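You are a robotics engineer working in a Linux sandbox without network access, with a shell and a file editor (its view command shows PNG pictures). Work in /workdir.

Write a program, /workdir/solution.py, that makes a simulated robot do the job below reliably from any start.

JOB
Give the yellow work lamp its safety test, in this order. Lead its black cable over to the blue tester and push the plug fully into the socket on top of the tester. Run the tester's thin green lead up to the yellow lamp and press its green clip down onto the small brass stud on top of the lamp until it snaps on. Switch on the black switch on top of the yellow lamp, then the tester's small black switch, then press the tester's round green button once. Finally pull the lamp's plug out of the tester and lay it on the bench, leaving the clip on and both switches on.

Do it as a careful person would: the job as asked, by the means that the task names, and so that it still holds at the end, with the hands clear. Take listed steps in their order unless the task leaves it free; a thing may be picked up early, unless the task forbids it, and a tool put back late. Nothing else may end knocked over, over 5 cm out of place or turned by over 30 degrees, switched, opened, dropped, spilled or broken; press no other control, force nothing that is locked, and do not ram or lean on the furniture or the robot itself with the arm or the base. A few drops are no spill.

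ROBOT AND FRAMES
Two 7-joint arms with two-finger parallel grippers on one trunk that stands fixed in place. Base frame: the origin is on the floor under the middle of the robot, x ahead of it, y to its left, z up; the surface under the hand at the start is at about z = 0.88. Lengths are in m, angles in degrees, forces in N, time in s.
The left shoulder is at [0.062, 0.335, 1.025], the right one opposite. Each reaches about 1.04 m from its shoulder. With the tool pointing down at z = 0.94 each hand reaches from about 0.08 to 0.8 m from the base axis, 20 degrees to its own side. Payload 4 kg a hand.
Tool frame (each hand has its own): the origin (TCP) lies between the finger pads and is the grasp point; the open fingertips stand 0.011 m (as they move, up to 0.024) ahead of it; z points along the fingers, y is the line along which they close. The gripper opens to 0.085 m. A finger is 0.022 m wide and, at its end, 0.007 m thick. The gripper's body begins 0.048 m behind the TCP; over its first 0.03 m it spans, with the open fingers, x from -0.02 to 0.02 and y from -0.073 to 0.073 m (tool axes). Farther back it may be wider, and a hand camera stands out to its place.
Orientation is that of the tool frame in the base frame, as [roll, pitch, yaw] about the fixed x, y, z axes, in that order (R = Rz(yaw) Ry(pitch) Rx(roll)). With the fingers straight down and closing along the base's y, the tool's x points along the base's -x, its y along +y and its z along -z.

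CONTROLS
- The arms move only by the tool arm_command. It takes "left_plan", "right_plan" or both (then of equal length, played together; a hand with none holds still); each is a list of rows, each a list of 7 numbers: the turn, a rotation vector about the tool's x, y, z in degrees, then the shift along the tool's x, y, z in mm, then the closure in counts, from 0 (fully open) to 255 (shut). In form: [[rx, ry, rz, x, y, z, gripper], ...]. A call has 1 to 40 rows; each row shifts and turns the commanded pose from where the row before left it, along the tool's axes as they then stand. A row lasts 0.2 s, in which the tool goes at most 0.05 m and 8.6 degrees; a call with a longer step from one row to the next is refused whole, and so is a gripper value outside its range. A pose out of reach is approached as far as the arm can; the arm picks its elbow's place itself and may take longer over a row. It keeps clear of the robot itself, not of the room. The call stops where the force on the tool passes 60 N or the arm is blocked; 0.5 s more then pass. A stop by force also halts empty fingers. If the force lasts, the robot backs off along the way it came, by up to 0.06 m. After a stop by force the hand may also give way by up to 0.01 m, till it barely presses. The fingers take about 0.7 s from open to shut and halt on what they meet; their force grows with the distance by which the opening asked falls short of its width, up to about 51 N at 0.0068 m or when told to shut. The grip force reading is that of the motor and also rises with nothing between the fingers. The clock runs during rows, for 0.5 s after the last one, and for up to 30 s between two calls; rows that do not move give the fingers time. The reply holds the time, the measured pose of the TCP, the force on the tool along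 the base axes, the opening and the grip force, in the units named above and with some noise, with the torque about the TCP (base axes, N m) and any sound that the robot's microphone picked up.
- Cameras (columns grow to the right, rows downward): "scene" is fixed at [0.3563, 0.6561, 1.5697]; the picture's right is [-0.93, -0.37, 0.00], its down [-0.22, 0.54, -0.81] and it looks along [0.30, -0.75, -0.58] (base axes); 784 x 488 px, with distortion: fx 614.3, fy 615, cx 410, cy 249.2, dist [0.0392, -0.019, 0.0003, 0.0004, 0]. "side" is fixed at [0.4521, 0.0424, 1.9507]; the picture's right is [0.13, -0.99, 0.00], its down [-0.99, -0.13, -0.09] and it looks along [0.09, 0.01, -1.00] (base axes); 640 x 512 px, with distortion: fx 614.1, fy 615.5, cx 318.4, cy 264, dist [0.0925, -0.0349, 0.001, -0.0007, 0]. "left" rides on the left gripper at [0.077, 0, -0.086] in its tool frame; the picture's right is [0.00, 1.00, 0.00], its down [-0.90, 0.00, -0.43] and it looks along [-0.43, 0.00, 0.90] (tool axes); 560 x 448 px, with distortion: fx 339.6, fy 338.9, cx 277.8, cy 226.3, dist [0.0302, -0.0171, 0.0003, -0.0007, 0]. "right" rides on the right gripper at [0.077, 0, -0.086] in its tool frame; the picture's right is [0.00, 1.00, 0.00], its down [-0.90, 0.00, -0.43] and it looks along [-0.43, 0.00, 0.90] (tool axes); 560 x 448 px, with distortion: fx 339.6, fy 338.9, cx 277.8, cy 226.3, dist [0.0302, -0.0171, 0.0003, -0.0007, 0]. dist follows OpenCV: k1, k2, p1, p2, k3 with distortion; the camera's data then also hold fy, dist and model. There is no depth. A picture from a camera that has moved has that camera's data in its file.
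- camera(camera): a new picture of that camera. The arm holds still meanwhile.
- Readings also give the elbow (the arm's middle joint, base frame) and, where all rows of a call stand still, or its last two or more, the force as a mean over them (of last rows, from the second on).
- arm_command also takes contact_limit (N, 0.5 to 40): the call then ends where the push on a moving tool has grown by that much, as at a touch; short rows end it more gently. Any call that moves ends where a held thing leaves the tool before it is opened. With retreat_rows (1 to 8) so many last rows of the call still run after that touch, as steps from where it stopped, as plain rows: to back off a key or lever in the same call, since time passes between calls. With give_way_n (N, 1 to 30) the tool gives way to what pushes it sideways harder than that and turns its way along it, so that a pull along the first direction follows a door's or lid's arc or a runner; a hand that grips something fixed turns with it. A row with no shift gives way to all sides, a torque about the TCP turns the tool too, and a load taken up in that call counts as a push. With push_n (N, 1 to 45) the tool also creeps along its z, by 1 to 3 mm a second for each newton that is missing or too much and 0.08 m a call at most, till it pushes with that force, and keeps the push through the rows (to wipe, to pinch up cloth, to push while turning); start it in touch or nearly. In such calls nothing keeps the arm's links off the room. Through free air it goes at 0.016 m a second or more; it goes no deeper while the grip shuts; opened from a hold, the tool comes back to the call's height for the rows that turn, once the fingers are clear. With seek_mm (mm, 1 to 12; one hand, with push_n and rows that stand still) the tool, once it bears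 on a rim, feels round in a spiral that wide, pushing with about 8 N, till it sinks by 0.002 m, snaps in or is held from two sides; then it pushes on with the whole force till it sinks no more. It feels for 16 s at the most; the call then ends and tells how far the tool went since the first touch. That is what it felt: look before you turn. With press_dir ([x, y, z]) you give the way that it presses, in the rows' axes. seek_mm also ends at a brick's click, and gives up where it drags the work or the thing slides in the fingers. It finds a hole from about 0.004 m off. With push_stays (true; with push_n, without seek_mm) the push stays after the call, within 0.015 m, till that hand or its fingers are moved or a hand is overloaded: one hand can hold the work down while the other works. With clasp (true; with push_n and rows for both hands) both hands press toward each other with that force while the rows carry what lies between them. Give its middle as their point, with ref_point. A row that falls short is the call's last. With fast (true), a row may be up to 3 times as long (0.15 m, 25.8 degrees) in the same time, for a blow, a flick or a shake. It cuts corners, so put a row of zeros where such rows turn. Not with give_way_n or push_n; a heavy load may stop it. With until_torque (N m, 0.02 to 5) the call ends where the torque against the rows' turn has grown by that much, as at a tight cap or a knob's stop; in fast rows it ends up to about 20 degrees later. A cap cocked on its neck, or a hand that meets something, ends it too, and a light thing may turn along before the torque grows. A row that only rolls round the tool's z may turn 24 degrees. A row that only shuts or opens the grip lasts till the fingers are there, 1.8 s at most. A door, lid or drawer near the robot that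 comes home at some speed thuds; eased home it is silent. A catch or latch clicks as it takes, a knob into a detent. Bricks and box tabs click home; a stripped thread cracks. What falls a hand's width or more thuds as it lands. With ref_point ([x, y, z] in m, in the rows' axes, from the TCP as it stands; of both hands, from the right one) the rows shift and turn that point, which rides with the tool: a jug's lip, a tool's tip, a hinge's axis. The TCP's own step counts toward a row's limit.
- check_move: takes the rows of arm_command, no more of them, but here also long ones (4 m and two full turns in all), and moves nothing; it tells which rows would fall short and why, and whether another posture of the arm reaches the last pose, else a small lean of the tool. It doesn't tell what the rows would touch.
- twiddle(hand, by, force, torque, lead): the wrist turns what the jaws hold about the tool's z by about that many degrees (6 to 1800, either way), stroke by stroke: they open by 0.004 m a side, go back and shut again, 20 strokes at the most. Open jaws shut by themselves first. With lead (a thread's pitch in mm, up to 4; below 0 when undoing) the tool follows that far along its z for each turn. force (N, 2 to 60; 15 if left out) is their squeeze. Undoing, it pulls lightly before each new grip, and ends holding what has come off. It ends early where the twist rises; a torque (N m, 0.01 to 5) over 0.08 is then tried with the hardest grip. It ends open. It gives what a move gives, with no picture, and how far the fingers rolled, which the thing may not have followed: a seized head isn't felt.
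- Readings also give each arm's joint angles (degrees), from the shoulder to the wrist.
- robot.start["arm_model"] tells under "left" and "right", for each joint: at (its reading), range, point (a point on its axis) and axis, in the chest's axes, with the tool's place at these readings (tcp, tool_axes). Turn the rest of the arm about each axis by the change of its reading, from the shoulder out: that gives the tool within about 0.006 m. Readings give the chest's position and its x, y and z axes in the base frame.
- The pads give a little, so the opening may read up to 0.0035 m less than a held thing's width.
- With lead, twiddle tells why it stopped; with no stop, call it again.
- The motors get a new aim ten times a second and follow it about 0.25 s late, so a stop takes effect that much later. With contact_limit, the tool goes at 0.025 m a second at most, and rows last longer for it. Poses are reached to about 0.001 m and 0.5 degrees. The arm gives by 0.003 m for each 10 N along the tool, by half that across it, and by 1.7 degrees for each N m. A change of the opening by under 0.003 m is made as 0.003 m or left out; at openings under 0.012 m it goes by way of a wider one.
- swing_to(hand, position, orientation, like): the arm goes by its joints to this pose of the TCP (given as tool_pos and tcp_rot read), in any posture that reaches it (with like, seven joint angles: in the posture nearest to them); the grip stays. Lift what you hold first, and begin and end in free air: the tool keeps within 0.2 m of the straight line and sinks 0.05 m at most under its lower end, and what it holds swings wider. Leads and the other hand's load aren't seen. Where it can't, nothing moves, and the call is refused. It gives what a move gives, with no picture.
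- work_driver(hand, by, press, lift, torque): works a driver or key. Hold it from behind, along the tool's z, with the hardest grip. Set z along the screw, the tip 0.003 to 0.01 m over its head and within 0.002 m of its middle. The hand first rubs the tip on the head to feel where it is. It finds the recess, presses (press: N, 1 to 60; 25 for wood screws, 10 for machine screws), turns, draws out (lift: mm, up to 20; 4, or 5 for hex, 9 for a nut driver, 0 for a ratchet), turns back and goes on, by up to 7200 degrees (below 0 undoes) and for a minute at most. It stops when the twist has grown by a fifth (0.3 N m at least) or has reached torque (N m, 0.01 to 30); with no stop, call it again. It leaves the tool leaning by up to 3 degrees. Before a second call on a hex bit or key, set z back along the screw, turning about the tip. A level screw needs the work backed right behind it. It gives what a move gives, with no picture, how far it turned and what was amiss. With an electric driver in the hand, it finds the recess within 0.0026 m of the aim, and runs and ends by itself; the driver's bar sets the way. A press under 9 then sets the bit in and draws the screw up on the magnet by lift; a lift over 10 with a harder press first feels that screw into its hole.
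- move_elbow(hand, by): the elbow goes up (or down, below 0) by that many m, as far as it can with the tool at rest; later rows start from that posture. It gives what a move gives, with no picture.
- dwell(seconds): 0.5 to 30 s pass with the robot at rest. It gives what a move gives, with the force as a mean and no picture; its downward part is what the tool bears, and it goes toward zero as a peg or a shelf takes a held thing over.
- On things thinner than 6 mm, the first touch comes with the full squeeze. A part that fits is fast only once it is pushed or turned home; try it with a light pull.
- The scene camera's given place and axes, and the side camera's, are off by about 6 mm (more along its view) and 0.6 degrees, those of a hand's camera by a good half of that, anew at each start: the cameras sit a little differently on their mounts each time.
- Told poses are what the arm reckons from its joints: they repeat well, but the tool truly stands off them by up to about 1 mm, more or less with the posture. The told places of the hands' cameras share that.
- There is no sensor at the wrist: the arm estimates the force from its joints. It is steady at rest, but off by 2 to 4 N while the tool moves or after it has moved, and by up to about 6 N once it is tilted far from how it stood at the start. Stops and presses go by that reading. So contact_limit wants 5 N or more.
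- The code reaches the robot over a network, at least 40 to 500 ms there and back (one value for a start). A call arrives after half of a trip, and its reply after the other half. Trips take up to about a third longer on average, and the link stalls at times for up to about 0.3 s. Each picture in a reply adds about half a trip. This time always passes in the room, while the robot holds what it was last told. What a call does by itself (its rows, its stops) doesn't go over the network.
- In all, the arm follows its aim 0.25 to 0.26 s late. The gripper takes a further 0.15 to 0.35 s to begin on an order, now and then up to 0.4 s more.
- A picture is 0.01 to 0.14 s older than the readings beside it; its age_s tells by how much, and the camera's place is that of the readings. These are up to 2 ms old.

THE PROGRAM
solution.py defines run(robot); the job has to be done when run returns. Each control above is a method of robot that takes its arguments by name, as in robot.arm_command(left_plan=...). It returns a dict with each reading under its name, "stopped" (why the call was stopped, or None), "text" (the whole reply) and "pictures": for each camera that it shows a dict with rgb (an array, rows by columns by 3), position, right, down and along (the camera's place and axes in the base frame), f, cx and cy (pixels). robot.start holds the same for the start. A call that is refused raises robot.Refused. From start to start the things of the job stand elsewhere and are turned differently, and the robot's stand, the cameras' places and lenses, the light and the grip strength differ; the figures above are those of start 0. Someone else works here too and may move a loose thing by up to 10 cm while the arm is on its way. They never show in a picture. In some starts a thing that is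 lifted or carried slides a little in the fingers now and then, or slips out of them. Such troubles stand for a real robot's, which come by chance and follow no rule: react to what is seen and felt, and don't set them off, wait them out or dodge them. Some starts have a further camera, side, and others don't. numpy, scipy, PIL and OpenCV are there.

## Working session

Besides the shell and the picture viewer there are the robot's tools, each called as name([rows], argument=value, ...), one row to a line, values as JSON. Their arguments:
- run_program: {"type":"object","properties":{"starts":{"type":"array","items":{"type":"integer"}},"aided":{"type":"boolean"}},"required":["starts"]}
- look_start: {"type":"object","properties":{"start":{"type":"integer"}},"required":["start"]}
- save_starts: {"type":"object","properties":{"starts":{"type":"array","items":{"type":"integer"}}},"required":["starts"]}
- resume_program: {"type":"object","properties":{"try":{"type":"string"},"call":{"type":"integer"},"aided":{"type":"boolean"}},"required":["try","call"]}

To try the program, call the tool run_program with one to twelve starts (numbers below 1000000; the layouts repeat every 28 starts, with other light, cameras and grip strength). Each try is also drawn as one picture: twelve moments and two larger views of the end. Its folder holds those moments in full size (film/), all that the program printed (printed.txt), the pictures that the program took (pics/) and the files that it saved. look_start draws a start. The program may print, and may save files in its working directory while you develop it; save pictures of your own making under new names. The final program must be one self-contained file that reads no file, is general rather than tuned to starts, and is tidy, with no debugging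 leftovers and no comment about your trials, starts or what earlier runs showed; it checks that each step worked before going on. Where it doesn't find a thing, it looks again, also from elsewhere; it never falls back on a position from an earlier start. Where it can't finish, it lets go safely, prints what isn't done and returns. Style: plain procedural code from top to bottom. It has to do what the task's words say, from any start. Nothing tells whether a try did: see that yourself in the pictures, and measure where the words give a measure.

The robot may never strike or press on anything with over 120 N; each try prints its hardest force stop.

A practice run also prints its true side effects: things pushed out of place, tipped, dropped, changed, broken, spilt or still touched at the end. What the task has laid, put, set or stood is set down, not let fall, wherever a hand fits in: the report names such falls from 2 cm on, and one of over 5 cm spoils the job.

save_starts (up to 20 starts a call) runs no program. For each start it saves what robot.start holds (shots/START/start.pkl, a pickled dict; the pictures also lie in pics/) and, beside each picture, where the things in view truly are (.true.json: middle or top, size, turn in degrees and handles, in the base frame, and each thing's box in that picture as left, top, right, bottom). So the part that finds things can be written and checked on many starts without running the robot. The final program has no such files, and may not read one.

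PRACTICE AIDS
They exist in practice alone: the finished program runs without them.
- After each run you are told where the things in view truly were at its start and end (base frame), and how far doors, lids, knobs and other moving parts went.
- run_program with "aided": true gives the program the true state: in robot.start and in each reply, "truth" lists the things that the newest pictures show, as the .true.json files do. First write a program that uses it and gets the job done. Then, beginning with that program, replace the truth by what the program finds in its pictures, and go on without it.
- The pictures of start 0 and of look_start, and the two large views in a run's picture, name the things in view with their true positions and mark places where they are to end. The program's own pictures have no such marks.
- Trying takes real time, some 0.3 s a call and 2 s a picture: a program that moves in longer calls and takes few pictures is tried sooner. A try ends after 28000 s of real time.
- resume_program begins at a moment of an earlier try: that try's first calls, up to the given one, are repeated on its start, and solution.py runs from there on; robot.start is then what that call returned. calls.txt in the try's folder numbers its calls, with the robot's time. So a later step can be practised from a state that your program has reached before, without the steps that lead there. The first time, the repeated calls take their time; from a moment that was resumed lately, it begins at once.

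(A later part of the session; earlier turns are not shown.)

```bash
cd /workdir; cat dev/parts/50_camera.py dev/parts/55_vision.py
```

```text
# ---------------------------------------------------------------- cameras

def take_picture(camera):
    """A new view: the picture, the camera's corrected pose and, for a hand camera, the hand's state."""
    view = dict(call("camera", camera=camera)["pictures"][camera], camera=camera)
    view["told"] = frame(unit([view["right"], view["down"], view["along"]]).T, view["position"])
    view["pose"] = view["told"] @ known["mount error"].get(camera, np.eye(4))
    view["screens"] = [screen for hand in HANDS for screen in hand_boxes(hand, camera)]
    if camera in HANDS:
        view["tool"] = measured(camera)
    if camera not in known["gain"]:
        balance(view)
    return view


def project(view, points):
    local = (np.asarray(points, float) - view["pose"][:3, 3]) @ view["pose"][:3, :3]
    depth = np.maximum(local[..., 2], 1e-3)
    x, y = np.clip(local[..., 0] / depth, -1.5, 1.5), np.clip(local[..., 1] / depth, -1.5, 1.5)
    k1, k2, p1, p2, k3 = view.get("dist", np.zeros(5))
    square = x * x + y * y
    scale = 1 + square * (k1 + square * (k2 + square * k3))
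    return np.stack([view["f"] * (x * scale + 2 * p1 * x * y + p2 * (square + 2 * x * x)) + view["cx"],
                     view.get("fy", view["f"]) * (y * scale + p1 * (square + 2 * y * y) + 2 * p2 * x * y) + view["cy"]], -1)


def camera_rays(view, pixels):
    """Directions of these pixels in the camera's own axes."""
    lens = np.array([[view["f"], 0, view["cx"]], [0, view.get("fy", view["f"]), view["cy"]], [0, 0, 1]])
    flat = cv2.undistortPoints(np.asarray(pixels, float).reshape(-1, 1, 2), lens, np.array(view.get("dist", np.zeros(5))))
    return unit(np.c_[flat[:, 0], np.ones(len(flat))])


def on_plane(pose, rays, height):
    """Where rays from a camera pose meet a level plane."""
    rays = rays @ pose[:3, :3].T
    return pose[:3, 3] + rays * ((height - pose[2, 3]) / rays[:, 2])[:, None]


def sample(image, pixels):
    """Image values at a grid or list of pixel positions; zero outside the picture."""
    grid = np.asarray(pixels, np.float32).reshape(len(pixels), -1, 2)
    return cv2.remap(np.asarray(image, np.float32), grid[..., 0], grid[..., 1], cv2.INTER_LINEAR)


def viewing_pose(target, distance, heading, tilt, roll=0.0):
    """The tool pose from which the hand camera has target in clear view, just beyond the fingertips."""
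    pose = tool_pose(target, heading, tilt, roll)
    return shifted(pose, -pose[:3, :3] @ (CAMERA_PLACE + distance * CAMERA_SIGHT))


def calibrate(hand, views):
    """Finds how the hand camera sits on its mount, from the grain of the bench as seen from several poses."""
    finder = cv2.SIFT_create(1500, contrastThreshold=0.008)
    features = []
    for view in views:
        spots, looks = finder.detectAndCompute(cv2.cvtColor(view["rgb"], cv2.COLOR_RGB2GRAY), None)
        features.append((camera_rays(view, [spot.pt for spot in spots]), looks))
    pairs = []
    for first, second in itertools.combinations(range(len(views)), 2):
        matches = cv2.BFMatcher(crossCheck=True).match(features[first][1], features[second][1])
        rays = features[first][0][[m.queryIdx for m in matches]], features[second][0][[m.trainIdx for m in matches]]
        gap = on_plane(views[first]["told"], rays[0], BENCH_Z) - on_plane(views[second]["told"], rays[1], BENCH_Z)
        close = np.linalg.norm(gap, axis=1) < 0.02
        pairs.append((views[first]["told"], rays[0][close], views[second]["told"], rays[1][close]))

    def misfit(guess):
        error, height = small_move(guess[:6]), BENCH_Z + guess[6]
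        gaps = [(on_plane(one @ error, rays, height) - on_plane(two @ error, others, height))[:, :2].ravel()
                for one, rays, two, others in pairs]
        return np.concatenate(gaps + [guess * [0.1, 0.1, 0.1, 0.05, 0.05, 0.05, 0.2]])

    guess = np.zeros(7)
    for scale in (0.004, 0.0015, 0.0005):
        guess = least_squares(misfit, guess, loss="cauchy", f_scale=scale, x_scale=0.001).x
    known["mount error"][hand] = small_move(guess[:6])
    for view in views:
        view["pose"] = view["told"] @ known["mount error"][hand]


# ---------------------------------------------------------------- finding shapes in pictures

def tone(view, colour):
    """How much each pixel has this colour, with 0.5 as the borderline; the bench serves as the white balance."""
    if colour not in view:
        red, green, blue = np.moveaxis(view["rgb"] * known["gain"][view["camera"]], -1, 0)
        most, least = np.maximum.reduce([red, green, blue]), np.minimum.reduce([red, green, blue])
        excess = {"black": lambda: (128 - 2 * most + least - 2 * np.maximum(blue - red - 10, 0)) / 110,
                  "yellow": lambda: ((np.minimum(red, green) - blue) / (green + 20) - 0.41) / 0.35,
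                  "green": lambda: ((green - np.maximum(red, blue)) / (green + 20) - 0.13) / 0.42,
                  "blue": lambda: ((blue - red) / (blue + 20) - 0.25) / 0.45,
                  "red": lambda: ((red - np.maximum(green, blue)) / (red + 20) - 0.42) / 0.2}
        view[colour] = np.clip(0.5 + excess[colour](), -1.0, 1.1).astype(np.float32)
    return view[colour]


def in_picture(view, pixels, border=2):
    height, width = view["rgb"].shape[:2]
    return ((pixels > border) & (pixels < np.array([width, height]) - 1 - border)).all(axis=-1)


def grid(xs, ys, height):
    return np.stack(np.broadcast_arrays(xs[:, None], ys[None], height), axis=-1)


def balance(view):
    """Sets a camera's colour gains from a view that is mostly bench."""
    pixels = project(view, grid(np.arange(0.4, 0.86, 0.01), np.arange(-0.4, 0.45, 0.01), BENCH_Z))
    colours = sample(view["rgb"], pixels)[in_picture(view, pixels)]
    wood = colours[(colours[:, 0] > np.maximum(colours[:, 1], 90)) & (colours[:, 1] > 0.9 * colours[:, 2])]
    gain = np.array([205, 170, 145]) / np.median(wood, axis=0) if len(wood) > 50 else np.full(3, 1.15)
    known["gain"][view["camera"]] = gain.astype(np.float32)


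def hand_boxes(hand, camera):
    """Boxes round the parts of a hand that can hide things from a camera."""
    tip, half = tip_reach(opening(hand)), opening(hand) / 2
    parts = [((-0.0125, half - 0.0012, tip - 0.04), (0.0125, half + 0.009, tip + 0.0015)),
             ((-0.02, half - 0.001, -0.06), (0.02, half + 0.035, tip - 0.034))]
    boxes = [box(measured(hand) @ frame(turn(UP, side)), low, high) for side in (0, 180) for low, high in parts]
    if camera != hand:
        boxes += [box(measured(hand), (-0.045, -0.06, -0.3), (0.045, 0.06, -0.055)),
                  box(measured(hand), (0.0, -0.035, -0.13), (0.105, 0.035, -0.08))]
    return boxes


def hidden(origin, points, boxes):
    """Which points cannot be seen from origin for these boxes."""
    covered = np.zeros(np.shape(points)[:-1], bool)
    for to_box, half in boxes:
        start = placed(to_box, origin)
        step = placed(to_box, points) - start + 1e-12
        low, high = (-half - start) / step, (half - start) / step
        enter, leave = np.minimum(low, high).max(axis=-1), np.maximum(low, high).min(axis=-1)
        covered |= (enter < leave) & (enter < 1) & (leave > 0)
    return covered


def over_bench(points):
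    if "tester" not in known:
        return np.ones(points.shape[:-1], bool)
    return box_distance(box(known["tester"], *BENCH_TOP), points) < 0


def likely_places(views, colour, heights, size, count=1, solids=()):
    """Level poses where a patch of this colour and size (length, width) stands out in most views, the best first.

    It is not sought within the solids, which are boxes, nor expected in views where they hide it.
    """
    cell = min(0.005, size[1] / 6)
    xs, ys = np.arange(0.27, 1.02, cell), np.arange(-0.55, 0.66, cell)
    rim = np.arange(-size[0] / 2 - 0.025, size[0] / 2 + 0.025, cell)
    rim = grid(rim - rim.mean(), rim - rim.mean(), 0.0)
    found = []
    for height in heights:
        points, shown, seen = grid(xs, ys, height), 0.0, 0.0
        free = over_bench(points) & (room_at(points, solids) > size[1] / 4 if solids else True)
        for view in views:
            pixels = project(view, points)
            visible = in_picture(view, pixels) & free
            if "tool" in view:
                visible &= (pixels[..., 1] < view["cy"] + 55) | (np.abs(pixels[..., 0] - view["cx"]) < 100)
            visible[visible] = ~hidden(view["pose"][:3, 3], points[visible], solids)
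            shown = shown + visible * np.clip(2 * sample(tone(view, colour), pixels) - 0.5, 0, 1)
            seen = seen + visible
        share = (shown / np.maximum(seen, min(2.3, len(views)))).astype(np.float32) ** 2
        for yaw in range(0, 180, 10) if size[0] > size[1] else [0]:
            beyond = (np.abs(rim @ turn(UP, yaw))[..., :2] - np.array(size) / 2).max(axis=-1)
            inner, outer = beyond < -0.002, (beyond > 0.008) & (beyond < 0.022)
            score = cv2.filter2D(share, -1, inner / inner.sum() - outer / outer.sum())
            for _ in range(count):
                best = np.unravel_index(np.argmax(score), score.shape)
                found.append((score[best], frame(turn(UP, yaw), points[best])))
                score[np.linalg.norm(points - points[best], axis=-1) < 0.04] = 0
    places = []
    for score, pose in sorted(found, key=lambda entry: -entry[0]):
        if score > 0.12 and all(np.linalg.norm(pose[:2, 3] - other[:2, 3]) > 0.03 for other in places):
            places.append(pose)
    return places[:count]


def rounded_box(half, radius, middle=(0, 0, 0)):
    round_off = unit([step for step in itertools.product(range(4), repeat=3) if sum(step) == 3])
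    return np.vstack([(np.array(half) - radius + radius * round_off) * signs
                      for signs in itertools.product((-1, 1), repeat=3)]) + middle


def rod(axis, *rings):
    """Corners of a turned body: each ring is its middle and its radius."""
    across = unit(np.cross(axis, [0.6, 0.48, 0.64]))
    spokes = np.array([turn(axis, degrees) @ across for degrees in range(0, 360, 15)])
    return np.vstack([middle + radius * spokes for middle, radius in rings])


def outline(view, parts, pose, spacing):
    """Points on the visible silhouette of a thing made of convex parts (in its own frame), and their normals."""
    hulls = []
    for part in parts:
        flat = project(view, placed(pose, part))
        order = cv2.convexHull(flat.astype(np.float32), returnPoints=False)[:, 0]
        order = np.r_[order, order[0]]
        hulls.append((part[order], flat[order], unit(np.diff(flat[order], axis=0))[:, ::-1] * [1, -1]))
    points, normals = [], []
    for hull in hulls:
        corners, flat, outward = hull
        run_up = np.r_[0, np.cumsum(np.linalg.norm(np.diff(flat, axis=0), axis=1))]
        at = np.arange(0, run_up[-1] - 1e-6, max(spacing, run_up[-1] / 250))
        spots = np.stack([np.interp(at, run_up, column) for column in corners.T], axis=-1)
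        pixels = project(view, placed(pose, spots))
        free = in_picture(view, pixels, 5)
        for other in hulls:
            if other is not hull:
                free &= ((pixels[:, None] - other[1][:-1]) * other[2]).sum(axis=-1).max(axis=1) > 1.5
        points.append(spots[free])
        normals.append(outward[np.searchsorted(run_up, at, "right") - 1][free])
    points, normals = np.vstack(points), np.vstack(normals)
    visible = ~hidden(view["pose"][:3, 3], placed(pose, points), view["screens"])
    return points[visible], normals[visible]


def edges_near(view, colour, pixels, normals, reach):
    """How far out along each normal the colour ends (px), and whether it ends within reach at all."""
    steps = np.arange(-reach - 2, reach + 2.1, 0.5)
    profile = sample(tone(view, colour), pixels[:, None] + steps[:, None] * normals[:, None])
    fall = profile[:, :-6] - profile[:, 6:]
    proper = (profile[:, :-6] > 0.25) & (profile[:, 6:] < 0.5) & (fall > 0.25)
    merit = (proper * fall / (1 + (steps[3:-3] / reach) ** 2))[:, 1:-1]
    rows, best = np.arange(len(pixels)), np.argmax(merit, axis=1) + 1
    before, peak, after = fall[rows, best - 1], fall[rows, best], fall[rows, best + 1]
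    fine = np.clip(0.5 * (after - before) / np.maximum(2 * peak - before - after, 1e-3), -1.5, 1.5)
    return steps[best + 3] + 0.5 * fine, merit.max(axis=1) > 0


def fit(views, shape, pose, leeway, reaches=(12, 8, 5, 3, 2)):
    """Moves a shape till its silhouette lies on the edges of its colour; gives the pose and the share that does.

    leeway is how far the pose may be off, as a shift (m) and a turn (degrees) in the shape's own axes.
    """
    colour, parts, floor = shape
    scale, first, guess, share = np.array(leeway) * np.r_[np.ones(3), np.radians(np.ones(3))], pose, np.zeros(6), 0.0
    for reach in reaches:
        slopes, gaps, total = [], [], 0
        nudged = np.array([first @ small_move(scale * (guess + step)) for step in 1e-3 * np.eye(6)])
        for view in views:
            points, normals = outline(view, parts, pose, 2.0)
            points, normals = points[points[:, 2] > floor], normals[points[:, 2] > floor]
            if len(points):
                pixels = project(view, placed(pose, points))
                gap, found = edges_near(view, colour, pixels, normals, reach)
                moved = project(view, points @ nudged[:, :3, :3].transpose(0, 2, 1) + nudged[:, None, :3, 3])
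                slopes.append((1e3 * (moved - pixels) * normals).sum(axis=-1).T[found])
                gaps.append(gap[found])
                total += len(points)
        if sum(map(len, gaps)) < 15:
            return pose, 0.0
        slopes, gaps, change = np.vstack(slopes), np.concatenate(gaps), np.zeros(6)
        for _ in range(4):
            weighted = slopes.T * 0.3 / (1 + ((gaps - slopes @ change) / (0.35 * reach)) ** 2)
            change = np.linalg.solve(weighted @ slopes + np.eye(6), weighted @ gaps - guess)
        guess = guess + change
        pose = first @ small_move(scale * guess)
        share = np.exp(-0.5 * ((gaps - slopes @ change) / 1.1) ** 2).sum() / max(total, 40)
    return pose, share
```

```bash
cd /workdir; cat dev/parts/60_find.py
```

```text
# ---------------------------------------------------------------- finding the things

# A shape is its colour, its convex parts, and the height in its own frame under which its outline is not used.
SHAPES = {
    "tester": ("blue", [rounded_box((0.0835, 0.132, 0.03), 0.0095, (0, 0.0685, 0.0304))], 0.045),
    "lamp": ("yellow", [rounded_box((0.06, 0.025, 0.03), 0.008, (0, 0, 0.1397))], 0.155),
    "switch": ("black", [rounded_box((0.0057, 0.0037, 0.01), 0.0016, (0, 0, 0.01))], -1),
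    "plug": ("black", [rounded_box(PLUG_HALF, 0.006),
                       rod((0, 1, 0), ((0, -0.019, 0.001), 0.0054), ((0, -0.034, 0.001), 0.0054))], -1),
    "clip": ("green", [rod(UP, ((0, 0, -0.012), 0.0113), ((0, 0, 0.0144), 0.01), ((0, 0, 0.017), 0.008)),
                       rod((0, 1, 0), ((0, -0.01, -0.0103), 0.0037), ((0, -0.02, -0.0103), 0.0037))], -1),
}
ON_BENCH = (0.01, 0.01, 0.0002, 0.1, 0.1, 6)


def survey(shift=0.0):
    """Both hands look over the bench from several poses, and so do the fixed cameras."""
    for hand in HANDS:
        want_fingers(hand, OPEN)
        if not park(hand):
            return
    views = [take_picture(camera) for camera in known["fixed cameras"]]
    for position, heading, tilt in SURVEY:
        move_both({hand: mirrored(hand, np.array(position) + [shift, 0, 0], heading, tilt) for hand in HANDS})
        views += [take_picture(hand) for hand in HANDS]
    move_both({hand: rest_pose(hand) for hand in HANDS})
    for hand in HANDS:
        if hand not in known["mount error"]:
            calibrate(hand, [view for view in views if view["camera"] == hand])
    known["survey"] = views
    find_lamp(views)
    for place in likely_places(views, "red", [BENCH_Z + 0.165], (0.116, 0.048)):
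        known["other lamp"] = shifted(place, -0.165 * UP)


def patch(view, image, middle, radius):
    """An image's values on a level square round a point, with their places and distances from it."""
    steps = np.arange(-radius, radius, 0.0004)
    points = grid(middle[0] + steps, middle[1] + steps, middle[2])
    pixels = project(view, points)
    clear = in_picture(view, pixels).all() and not hidden(view["pose"][:3, 3], middle, view["screens"])
    return sample(image, pixels), points, np.linalg.norm(points - middle, axis=-1) if clear else None


def find_tester():
    """Places the tester by the outline of its case and then by the two holes of its socket."""
    views = [view for view in known["survey"] if view["camera"] in HANDS]
    for place in likely_places(known["survey"], "blue", [BENCH_Z + 0.06], (0.26, 0.16)):
        for yaw in (-90, 90):
            pose = place @ frame(turn(UP, yaw)) @ frame(position=(0, -0.0685, -0.06))
            pose, share = fit(views, SHAPES["tester"], pose, ON_BENCH)
            middles = []
            for view in views:
                black, points, away = patch(view, tone(view, "black"), placed(pose, SOCKET), 0.018)
                if away is not None:
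                    holes = np.clip(black + 0.3, 0, 1) * (away < 0.018)
                    if 100 < holes.sum() < 500:
                        middles.append(np.average(points.reshape(-1, 3), axis=0, weights=holes.ravel()))
            if share > 0.3 and len(middles) >= 2:
                known["tester"] = frame(pose[:3, :3], np.median(middles, axis=0) - SOCKET)
                return True
    return False


def stud_evidence(views, lamp):
    """Above zero where the pictures show a dark spot at the stud's place on the lamp, below where they show none."""
    evidence = 0.0
    for view in views:
        bright, _, away = patch(view, view["rgb"][..., :2].sum(axis=-1), placed(lamp, STUD), 0.016)
        green = patch(view, tone(view, "green"), placed(lamp, STUD), 0.008)[0]
        if away is not None and green.max() < 0.5:
            contrast = 1 - bright[away < 0.004].mean() / np.median(bright[(away > 0.013) & (away < 0.016)])
            evidence += np.clip(contrast - 0.08, -0.08, 0.15)
    return evidence


def place_lamp(pose, views):
    """Notes the lamp's pose: with the clip, once that is on, and till then turned round if the stud is opposite."""
    turned = pose @ frame(turn(UP, 180))
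    if known["clip is on"]:
        known["clip"] = pose @ inverse(known["lamp"]) @ known["clip"]
    elif stud_evidence(views, turned) > stud_evidence(views, pose) + 0.04:
        pose = turned
    known["lamp"] = pose


def find_lamp(views):
    near = [view for view in views if view["camera"] in HANDS]
    for place in likely_places(views, "yellow", [BENCH_Z + 0.165], (0.116, 0.048)):
        pose, share = fit(near, SHAPES["lamp"], shifted(place, -0.165 * UP), ON_BENCH, (25, 16, 12, 8, 5, 3, 2))
        if share > 0.3:
            sides = (pose, pose @ frame(turn(UP, 180)))
            place_lamp(min(sides, key=lambda side: turn_between(side, known.get("lamp", pose))), near)
            return True
    return False


def look_at(hand, target, distance, wish, load=None, leave_out=(), unseen=()):
    """A picture of target from a free pose; wish gives a cost for the direction from target to the camera."""
    poses = np.array([viewing_pose(target, distance, heading, tilt)
                      for heading in range(-135, 136, 15) for tilt in range(10, 61, 10)])
    cameras = poses[:, :3, :3] @ CAMERA_PLACE + poses[:, :3, 3]
    cost = 2 * awkwardness(hand, poses, OPEN if load is None else opening(hand), load, leave_out)
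    cost += wish(unit(cameras - target)) + distance_between(poses, aim(hand)) + turn_between(poses, aim(hand)) / 150
    rim = target + 0.02 * np.array([level(degrees) for degrees in range(0, 360, 60)])
    screens = obstacles(leave_out + unseen) + hand_boxes(other_hand(hand), hand)[-2:]
    for index in np.flatnonzero(np.isfinite(cost)):
        cost[index] += 4 * hidden(cameras[index], rim, screens).mean()
    for index in np.argsort(cost)[:min(3, np.isfinite(cost).sum())]:
        before = known["reading"]
        if travel(hand, poses[index], load, leave_out):
            return take_picture(hand)
        if known["reading"]["stopped"] and known["reading"] is not before:
            break
    return None


def from_above(directions):
    return (angle_between(directions, UP) / 25) ** 2


def nearer_hand(target):
    return min(HANDS, key=lambda hand: np.linalg.norm(target - shoulder(hand)))


def check_lamp(hand, load=None, leave_out=()):
    """Looks at the lamp from above and places it anew, wherever it now stands."""
    for _ in range(3):
        before = known["lamp"]
        view = look_at(hand, placed(before, LAMP_PIVOT), 0.22, from_above, load, leave_out, ("lamp switch", "clip"))
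        if view is None:
            return None
        pose, share = fit([view], SHAPES["lamp"], before, ON_BENCH, (25, 12, 8, 5, 3, 2))
        if share > 0.5 and distance_between(pose, before) < 0.02:
            place_lamp(pose, [view])
            return view
        if not find_lamp([view]):
            find_lamp([view] + [take_picture(camera) for camera in known["fixed cameras"] + [other_hand(hand)]])
    return None


def resting_poses(name, position):
    """Ways in which the plug or the clip is likely to lie here, each with a handicap for how seldom it does."""
    if name == "plug":
        leans = [(turn((1, 0, 0), tilt), 0.0) for tilt in (0, 20, 40, 70, -25, -70)]
        leans += [(turn((0, 1, 0), roll), 0.03) for roll in (-90, 90)]
    else:
        leans = [(np.eye(3), 0.0)] + [(turn((0, 1, 0), 90) @ turn(UP, roll), 0.03) for roll in range(0, 360, 60)]
    return [(frame(turn(UP, yaw) @ lean, position), handicap) for lean, handicap in leans for yaw in range(0, 360, 20)]


def contrast(views, shape, pose):
    """A rough measure of how well a shape covers its colour and no more."""
    colour, parts, _ = shape
    total = 0.0
    for view in views:
        points, normals = outline(view, parts, pose, 4.0)
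        if len(points):
            pixels = project(view, placed(pose, points))[:, None] + np.array([-4, 4])[:, None] * normals[:, None]
            inside, outside = np.clip(sample(tone(view, colour), pixels), 0, 1).mean(axis=0)
            total += inside - 0.5 * outside
    return total


def best_fit(views, shape, guesses):
    """The best of the fits from the most promising guesses: its pose, its share and its handicap."""
    guesses = sorted(guesses, key=lambda guess: guess[1] - contrast(views, shape, guess[0]))[:10]
    fits = [fit(views, shape, pose, (0.005, 0.005, 0.005, 12, 8, 12)) + (handicap,) for pose, handicap in guesses]
    return max(fits, key=lambda entry: entry[1] - entry[2])


def pin_evidence(views, pose):
    """How clearly something thin stands out where the pins of a plug in this pose would be."""
    total = 0.0
    for view, tip in itertools.product(views, PIN_TIPS):
        points = placed(pose, tip + np.outer(np.linspace(0.002, 0.014, 7), UP))
        across = 0.0045 * unit(np.cross(pose[:3, 2], points[0] - view["pose"][:3, 3]))
        strip = points[:, None] + np.array([-1, 0, 1])[:, None] * across
        covered = hidden(view["pose"][:3, 3], strip, view["screens"] + [box(pose, -PLUG_HALF, PLUG_HALF)])
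        left, pin, right = np.moveaxis(sample(view["rgb"], project(view, strip)), 1, 0)
        standout = np.minimum(np.abs(pin - left).mean(axis=1), np.abs(pin - right).mean(axis=1))
        total += np.sum(np.clip(standout / 10 - 1, -1, 2)[~covered.any(axis=1)])
    return total


def pins_side(views, pose):
    """The plug's outline is the same upside down; this picks the pose whose pins show and stand on, not in, things."""
    def merit(side):
        lowest = room_at(placed(side, np.vstack([PIN_TIPS, *SHAPES["plug"][1]])), obstacles(("socket",))).min()
        return pin_evidence(views, side) / 10 + side[2, 2] + min(lowest + 0.004, 0) / 0.003 - abs(lowest) / 0.008

    return max((pose, pose @ frame(turn((0, 1, 0), 180))), key=merit)


def pose_in(views, name, position):
    """The pose of the plug or the clip near a position, and the share of its outline that fits."""
    shape, radius = SHAPES[name], 0.0205 if name == "plug" else 0.013
    ball = (shape[0], [rounded_box(np.full(3, radius), radius)], -1)
    middle = fit(views, ball, frame(position=position), (0.01, 0.01, 0.01, 0, 0, 0), (24, 16, 12))[0][:3, 3]
    pose, share, handicap = best_fit(views, shape, resting_poses(name, middle))
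    if share < 0.65:
        any_way = [(frame(rotation, middle), 0.1) for rotation in Rotation.random(300, known["random"]).as_matrix()]
        pose, share, _ = max([(pose, share, handicap), best_fit(views, shape, any_way)], key=lambda one: one[1] - one[2])
    return pins_side(views, pose) if name == "plug" else pose, share


def cable_near(views, middle):
    """Points round a place that are black in all of these views, and not for a known thing: a cable."""
    steps = np.arange(-0.06, 0.061, 0.003)
    heights = np.arange(max(BENCH_Z + 0.003, middle[2] - 0.03), middle[2] + 0.07, 0.003)
    points = np.array([grid(middle[0] + steps, middle[1] + steps, height) for height in heights])
    dark = boxes_of("plate", "foot", "yoke", "switch", "plug")
    if "plug" in known:
        dark.append(box(known["plug"], (-0.008, -0.055, -0.008), (0.008, 0.0, 0.009)))
    black = len(views) > 1
    for view in views:
        pixels = project(view, points.reshape(len(heights), -1, 3))
        black = black & (sample(cv2.dilate(tone(view, "black"), np.ones((3, 3))), pixels) > 0.5)
    points = points.reshape(len(heights), -1, 3)[black]
    for view in views:
        origin = view["pose"][:3, 3]
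        points = points[~hidden(origin, origin + 3 * (points - origin), view["screens"] + dark)]
    return points


def places_for(name, views, count):
    """Where these views suggest the plug or the clip: on the bench, on the tester, in the socket or on the lamp."""
    size, heights = (0.036, (0.018, 0.031, 0.08, 0.109)) if name == "plug" else (0.022, (0.016, 0.076, 0.19))
    solids = boxes_of("head", "foot", "yoke", "plate", "tester", "socket", "button", "outlet", "gun", "wall")
    places = likely_places(views, SHAPES[name][0], BENCH_Z + np.array(heights), (size, size), count, solids)
    return [place[:3, 3] for place in places if np.linalg.norm(place[:3, 3] - placed(known["tester"], BUTTON)) > 0.03]


def socket_goals():
    """The plug's two poses in the socket, each with a cost; its cable had better leave toward the wall."""
    return [(known["tester"] @ frame(turn(UP, yaw), PLUG_HOME), cost) for yaw, cost in ((90, 0), (-90, 4))]


def plug_in_socket():
    return "plug" in known and distance_between(known["plug"], socket_goals()[0][0]) < 0.017


def socket_is_filled(views):
    """Whether it is black where the top of a seated plug would be; that holds also with the cable lying across."""
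    top = placed(known["tester"], PLUG_HOME + PLUG_HALF * UP)
    patches = [patch(view, tone(view, "black"), top, 0.011) for view in views]
    shares = [np.mean(black > 0.3) for black, _, away in patches if away is not None]
    return len(shares) > 0 and min(shares) > 0.8


def close_views(hand, place):
    """A view of a place from above and another from well aside."""
    first = look_at(hand, place, 0.2, from_above)
    if first is None:
        return []
    sight = first["pose"][:3, 3] - place
    second = look_at(hand, place, 0.2, lambda ways: (np.maximum(42 - angle_between(ways, sight), 0) / 12) ** 2)
    return [view for view in (first, second) if view]


def map_cable(hand, name, views):
    """Notes where the black cable runs near a thing; beside the clip, a third view tells that more exactly."""
    middle = known[name][:3, 3]
    known["cable"] = cable_near(views, middle)
    if name == "clip" and np.sum(np.linalg.norm(known["cable"] - middle, axis=1) < 0.04) > 10:
        across = unit(np.cross(*(view["pose"][:3, 3] - middle for view in views)))
        third = look_at(hand, middle, 0.22, lambda ways: (np.maximum(0.55 - np.abs(ways @ across), 0) / 0.12) ** 2,
                        unseen=(name,))
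        if third:
            known["cable"] = cable_near(views + [third], middle)


def look_closely(name, place, least_share, allowance=0.0, follow=True):
    """Places the plug or the clip from close views of a place; tells whether it is there.

    That share of its outline has to fit, less the allowance if it lies right at the place. What shows only near the
    rim of the pictures is followed up with new ones.
    """
    hand = nearer_hand(place)
    want_fingers(hand, OPEN)
    if distance_between(aim(other_hand(hand)), frame(position=place)) < 0.35:
        park(other_hand(hand))
    views = close_views(hand, place)
    for near in places_for(name, views, 3) if views else []:
        if math.dist(near[:2], place[:2]) > (0.16 if follow else 0.06):
            continue
        pose, share = pose_in(views, name, near)
        away = math.dist(pose[:3, 3], place)
        if share + allowance * (away < 0.03) > least_share and room_at(pose[:3, 3], obstacles()) > 0.005:
            if away > 0.06 and follow:
                return look_closely(name, pose[:3, 3], least_share, 0.05, False)
            known[name] = pose
            break
    if name == "plug" and name not in known and socket_is_filled(views):
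        fits = [fit(views, SHAPES[name], goal, (0.001, 0.001, 0.005, 2, 2, 2)) for goal, _ in socket_goals()]
        known[name] = max(fits, key=lambda entry: entry[1])[0]
    if name in known:
        map_cable(hand, name, views)
    return name in known


def find_loose(name):
    """Finds the plug or the clip: where it was last, else by the views of the whole bench, else by new ones."""
    least_share, shifts = 0.62 if name == "plug" else 0.5, (None, 0.0, 0.05)
    if name in known:
        if look_closely(name, known.pop(name)[:3, 3], least_share, 0.15):
            return True
        shifts = (0.0, 0.05, -0.03)
    for shift in shifts:
        if shift is not None:
            survey(shift)
        if any(look_closely(name, place, least_share) for place in places_for(name, known["survey"], 4)[:3]):
            return True
        least_share -= 0.08
    return False


def switch_is_on(view, pivot):
    off, on = (fit([view], SHAPES["switch"], pivot @ frame(turn((1, 0, 0), lean)), (0.001,) * 3 + (2,) * 3, (4, 2))[1]
               for lean in (30, -30))
    return on > max(off, 0.2)
```

```bash
cd /workdir; cat dev/parts/70_carry.py
```

```text
# ---------------------------------------------------------------- picking up and carrying

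# The openings that the jaws read on the plug's sides, ends and neck and on the clip, and what they open by beyond.
SIDES, ENDS, NECK, BARREL = 0.0363, 0.0402, 0.0102, 0.0222
SPARE = 0.022

# Balls that cover a thing, in its own frame.
BULK = {"plug": np.array([[0, 0, -0.004, 0.028]]), "clip": np.array([[0, 0, -0.004, 0.013], [0, 0, 0.006, 0.013]])}


def grip_pose(middle, around, lean, depth, width):
    """A tool pose from above a thing, closing along its y turned by around; the fingertips pass middle by depth."""
    rotation = turn(UP, around) @ turn((0, 1, 0), -lean) @ np.diag([1.0, -1.0, -1.0])
    return backed(frame(rotation, middle), tip_reach(width) - depth)


def depth_for(lean):
    """How far leaning fingertips may pass a thing's middle and still keep off what is under it."""
    return (0.0112 - 0.011 * abs(math.sin(math.radians(lean)))) / math.cos(math.radians(lean))


def grips_for(name):
    """For each width that a thing may be held by: tool poses in its own frame, each with a cost."""
    leans = range(-70, 71, 10)
    if name == "clip":
        return {BARREL: [(grip_pose((0, 0, 0.006), around, lean, depth_for(lean), BARREL), ((lean - 15) / 50) ** 2)
                         for around in range(0, 360, 20) for lean in leans]}
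    grips = {SIDES: [(grip_pose((0, along, 0), around, lean, depth_for(lean), SIDES),
                      ((lean - 15) / 50) ** 2 + 150 * abs(along))
                     for along in (0, -0.011, 0.009) for around in (90, 270) for lean in leans],
             ENDS: [(grip_pose((0, 0, 0), around, side * lean, -0.0075, ENDS), 4 + (lean / 60) ** 2)
                    for around in (0, 180) for side in (-1, 1) for lean in range(40, 141, 10)]}
    if not plug_in_socket():
        grips[NECK] = [(frame(turn((0, 1, 0), roll), (0, -0.035, 0.001)) @ grip_pose((0, 0, 0), around, lean, 0.006, NECK),
                        6 + (lean / 40) ** 2)
                       for roll in range(0, 360, 15) for around, side in ((90, 1), (270, -1))
                       for lean in side * np.array([0, 20, 40])]
    return grips


def load_of(name, hold):
    return np.c_[placed(hold, BULK[name][:, :3]), BULK[name][:, 3]]


def cost_of_working(hand, name, poses, width):
    """A cost for gripping or letting go at these tool poses; off the bench, that goes with a hard push or pull."""
    at_work, drawn_back = (awkwardness(hand, tools, width, None, (name, "other arm"))
                           for tools in (shifted(poses, 0.002 * UP), backed(poses, 0.055)))
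    return 0.7 * at_work + 0.5 * drawn_back + effort(hand, poses) * (poses[:, 2, 3] > BENCH_Z + 0.1)


def cost_of_placing(hand, name, goals, grips, width, start):
    """A cost for taking each grip from its start pose to each of the goals, which are poses with their own costs."""
    places = np.array([goal @ grips for goal, _ in goals])
    costs = cost_of_working(hand, name, places.reshape(-1, 4, 4), width + SPARE / 2).reshape(len(goals), -1)
    return costs + [[cost] for _, cost in goals] + (turn_between(places, start) / 120) ** 2


def cable_in_jaws(pose, width):
    """A cost for the cable that the fingers would meet on their way to this pose, and more if it runs across them."""
    x, y, z = placed(inverse(pose), known["cable"]).T
    near = (np.abs(x) < 0.025) & (np.abs(y) < width / 2 + 0.009) & (z > -0.1) & (z < 0.026)
    if near.sum() < 5:
        return 0.0
    course = np.linalg.eigh(np.cov(x[near], y[near]))[1][:, -1]
    return math.sqrt(np.clip((0.016 - np.abs(x[near])) / 0.008, 0, 1).sum()) * (0.3 + course[0] ** 2)


def cost_of_picking(hand, name, poses, width):
    """A cost for gripping a thing at these tool poses; the socket takes a pull that needs the wrist near the body."""
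    costs = cost_of_working(hand, name, poses, width + SPARE)
    for index in np.flatnonzero(np.isfinite(costs)):
        costs[index] += cable_in_jaws(poses[index], width + SPARE)
    for tried_hand, tried in known["tried"]:
        alike = (distance_between(poses, tried) < 0.02) * np.clip(1.5 - turn_between(poses, tried) / 22, 0, 2)
        costs += alike * (2.5 if tried_hand == hand else 0.5)
    if name == "plug" and plug_in_socket():
        wrists = backed(poses, WRIST_TO_TCP)[:, :2, 3]
        costs += ((np.linalg.norm(wrists - shoulder(hand)[:2], axis=1) - 0.44) / 0.04) ** 2
    return costs


def plan_carry(name, goals):
    """Ways to take a thing to one of the goals or else to a better place on the bench, the best first.

    Each is a hand, the tool's pose in the thing's frame and the width held. The neck is only good for the bench.
    """
    plans, on_bench = [], [(goal, cost + 12) for goal, cost in bench_goals(name)]
    for hand, (width, choices) in itertools.product(HANDS, grips_for(name).items()):
        grips, ends = np.array([grip for grip, _ in choices]), on_bench + goals * (width != NECK)
        costs = cost_of_picking(hand, name, known[name] @ grips, width) + [cost for _, cost in choices]
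        usable = np.argsort(costs)[:min(24, np.isfinite(costs).sum())]
        if len(usable) and ends:
            onward = cost_of_placing(hand, name, ends, grips[usable], width, known[name] @ grips[usable]).min(axis=0)
            plans += [(costs[index] + rest, hand, grips[index], width) for index, rest in zip(usable, onward)]
    return [plan[1:] for plan in sorted(plans, key=lambda plan: plan[0]) if np.isfinite(plan[0])]


def best_goal(hand, name, goals):
    """The goal that suits the way in which the hand holds the thing, or None."""
    costs = cost_of_placing(hand, name, goals, inverse(known["hold"])[None], known["grip width"], aim(hand))
    return goals[np.argmin(costs)][0] if np.isfinite(costs.min()) else None


def bench_goals(name):
    """Poses on free parts of the bench behind and beside the tester, each with a cost; the plug may lie on its side."""
    stances = [(np.eye(3), 0.031 if name == "plug" else 0.017, 0)]
    if name == "plug":
        stances += [(turn((0, 1, 0), roll), PLUG_HALF[0], 8) for roll in (-90, 90)]
    goals = []
    for x, y, (stance, height, cost) in itertools.product((-0.1, 0.0, 0.15, 0.2), (0.11, 0.17, 0.23, 0.29), stances):
        spot = placed(known["tester"], (x, y, height))
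        room = room_at(spot, obstacles(("bench", name)))
        if room > 0.045:
            cost += 8 * math.hypot(x - 0.16, y - 0.15) + 20 * max(0, 0.08 - room)
            for yaw in range(0, 360, 45) if stance[2, 2] > 0.5 else (90, 180):
                rotation = turn(UP, yaw) @ stance
                goals.append((frame(rotation, spot), cost + (wrapped(yaw - 135) / 120) ** 2 + 4 * rotation[0, 2]))
    return goals


def holds(hand):
    """Whether the jaws are shut on the thing last gripped."""
    return known["closure"][hand] == 255 and opening(hand) > 0.6 * known["grip width"]


def let_go(hand, width):
    """Opens the fingers and draws them back."""
    set_fingers(hand, width)
    forget_strain(hand)
    move(hand, backed(aim(hand), 0.02), shifted(backed(aim(hand), 0.045), 0.015 * UP), pace=0.015)


def close_on(hand, name, grip, width):
    """From just above the thing, places it once more and grips it; tells whether it is held well enough.

    With the cable caught too, the grip is not firm; that will do to move a plug out of a place where grips failed.
    """
    view, in_socket = take_picture(hand), name == "plug" and plug_in_socket()
    if in_socket and socket_is_filled([view]):
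        pose = known[name]
    else:
        pose, share = fit([view], SHAPES[name], known[name], (0.002, 0.002, 0.001, 1, 1, 2), (14, 8, 5, 3, 2))
        if share < 0.3:
            return False
    if not move(hand, backed(pose @ grip, 0.035), pose @ grip, pace=0.005, contact_limit=12) or off_aim(hand):
        let_go(hand, width + SPARE)
        return False
    set_fingers(hand, 0)
    excess = opening(hand) - width
    firm = abs(excess) < 0.0017 and width != NECK
    may_be_loose = width == NECK or name == "plug" and not in_socket and known["tried"]
    if not (firm or may_be_loose and -0.004 < excess < 0.012):
        let_go(hand, width + SPARE)
        return False
    known.update({"hold": inverse(grip), "held": name, "firm": firm, "grip width": opening(hand), "taken from": pose})
    del known[name]
    return True


def take_hold(name, goals):
    """Grips the plug or the clip, fit for one of the goals or else for the bench; gives the hand, or None."""
    for hand, grip, width in plan_carry(name, goals)[:4]:
        pose = known[name] @ grip
        want_fingers(hand, width + SPARE)
        if distance_between(aim(other_hand(hand)), pose) < 0.35:
            park(other_hand(hand))
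        arrived = travel(hand, backed(pose, 0.055))
        if arrived and name == "plug" and plug_in_socket():
            swing_elbow_in(hand)
        if arrived and close_on(hand, name, grip, width):
            return hand
        known["tried"].append((hand, pose))
        if arrived:
            break
    return None


def lift(hand):
    """Lifts what was just gripped back the way the fingers came; tells whether it came along."""
    out = shifted(backed(aim(hand), 0.03), 0.004 * UP)
    return move(hand, out, shifted(out, 0.02 * UP), pace=0.012) and holds(hand)


def check_hold(hand, name, views):
    """Measures how the thing sits in the fingers, from views of this very moment; it can only slide along the pads."""
    colour, parts, floor = SHAPES[name]
    shape, tool = (colour, [placed(known["hold"], part) for part in parts], floor), measured(hand)
    pose, share = fit(views, shape, tool, (0.001, 0.0003, 0.001, 0.3, 1.5, 0.3), (10, 6, 3, 2))
    slid, slid_share = fit(views, shape, tool, (0.004, 0.0005, 0.004, 0.5, 4, 0.5), (30, 20, 12, 6, 3, 2))
    if max(share, slid_share) > 0.3:
        known["hold"] = inverse(tool) @ (slid if slid_share > share + 0.15 else pose) @ known["hold"]


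def held_pose(hand):
    return measured(hand) @ known["hold"]


def carry(hand, name, goal):
    """Takes the held thing to a pose, keeping it low; tells whether it is there and still held."""
    def height(route):
        return 3 * max(0, route[:, 2, 3].max() - max(route[-1, 2, 3], aim(hand)[2, 3]))

    return travel(hand, goal @ inverse(known["hold"]), load_of(name, known["hold"]), pace=0.025, extra_cost=height) and holds(hand)


def lead_round_lamp(hand, goal):
    """Where the lamp is in the way, takes the plug past it on the side that does not wind the cable round it."""
    lamp = known["lamp"][:3, 3]
    here, there = bearing(held_pose(hand)[:3, 3] - lamp), bearing(goal[:3, 3] - lamp)
    wound, sweep = wrapped(here - bearing(known["lamp"][:3, 1])), wrapped(there - here)
    if abs(wound + sweep) > 230:
        sweep -= math.copysign(360, sweep)
    if abs(sweep) < 110:
        return True
    halfway = [frame(pose[:3, :3], lamp + reach * level(here + sweep / 2) + rise * UP)
               for pose in between(held_pose(hand), goal, (0, 0.25, 0.5, 0.75, 1))
               for reach in (0.09, 0.11, 0.14) for rise in (0.09, 0.13, 0.17, 0.21, 0.24)]
    tools = np.array(halfway) @ inverse(known["hold"])
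    costs = awkwardness(hand, tools, opening(hand), load_of("plug", known["hold"]))
    costs += [5 * pose[2, 3] - 10 * math.dist(pose[:2, 3], lamp[:2]) for pose in halfway]
    return not np.isfinite(costs.min()) or carry(hand, "plug", halfway[np.argmin(costs)])


def lay_down(hand, name):
    """Sets the held thing down on a free part of the bench, or failing that right below, and lets go of it.

    Tells whether it was on the bench when the fingers opened.
    """
    goals = bench_goals(name)
    if name == "clip" and known["taken from"][2, 3] < BENCH_Z + 0.03:
        goals.append((known["taken from"], -5))
    for _ in range(3):
        goal = best_goal(hand, name, goals) if goals and holds(hand) else None
        if goal is None or carry(hand, name, shifted(goal, 0.02 * UP)):
            break
        goals = [entry for entry in goals if distance_between(entry[0], goal) > 0.01]
    if holds(hand):
        move(hand, shifted(aim(hand), (BENCH_Z + 0.005 - held_pose(hand)[2, 3]) * UP), pace=0.003, contact_limit=6)
    if holds(hand):
        known[name] = held_pose(hand)
    let_go(hand, known["grip width"] + SPARE)
    return name in known and known[name][2, 3] < BENCH_Z + 0.045


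def put_away(hand, name):
    """After a try that failed: lays down what is still held, and looks over the bench anew."""
    lay_down(hand, name)
    survey()
```

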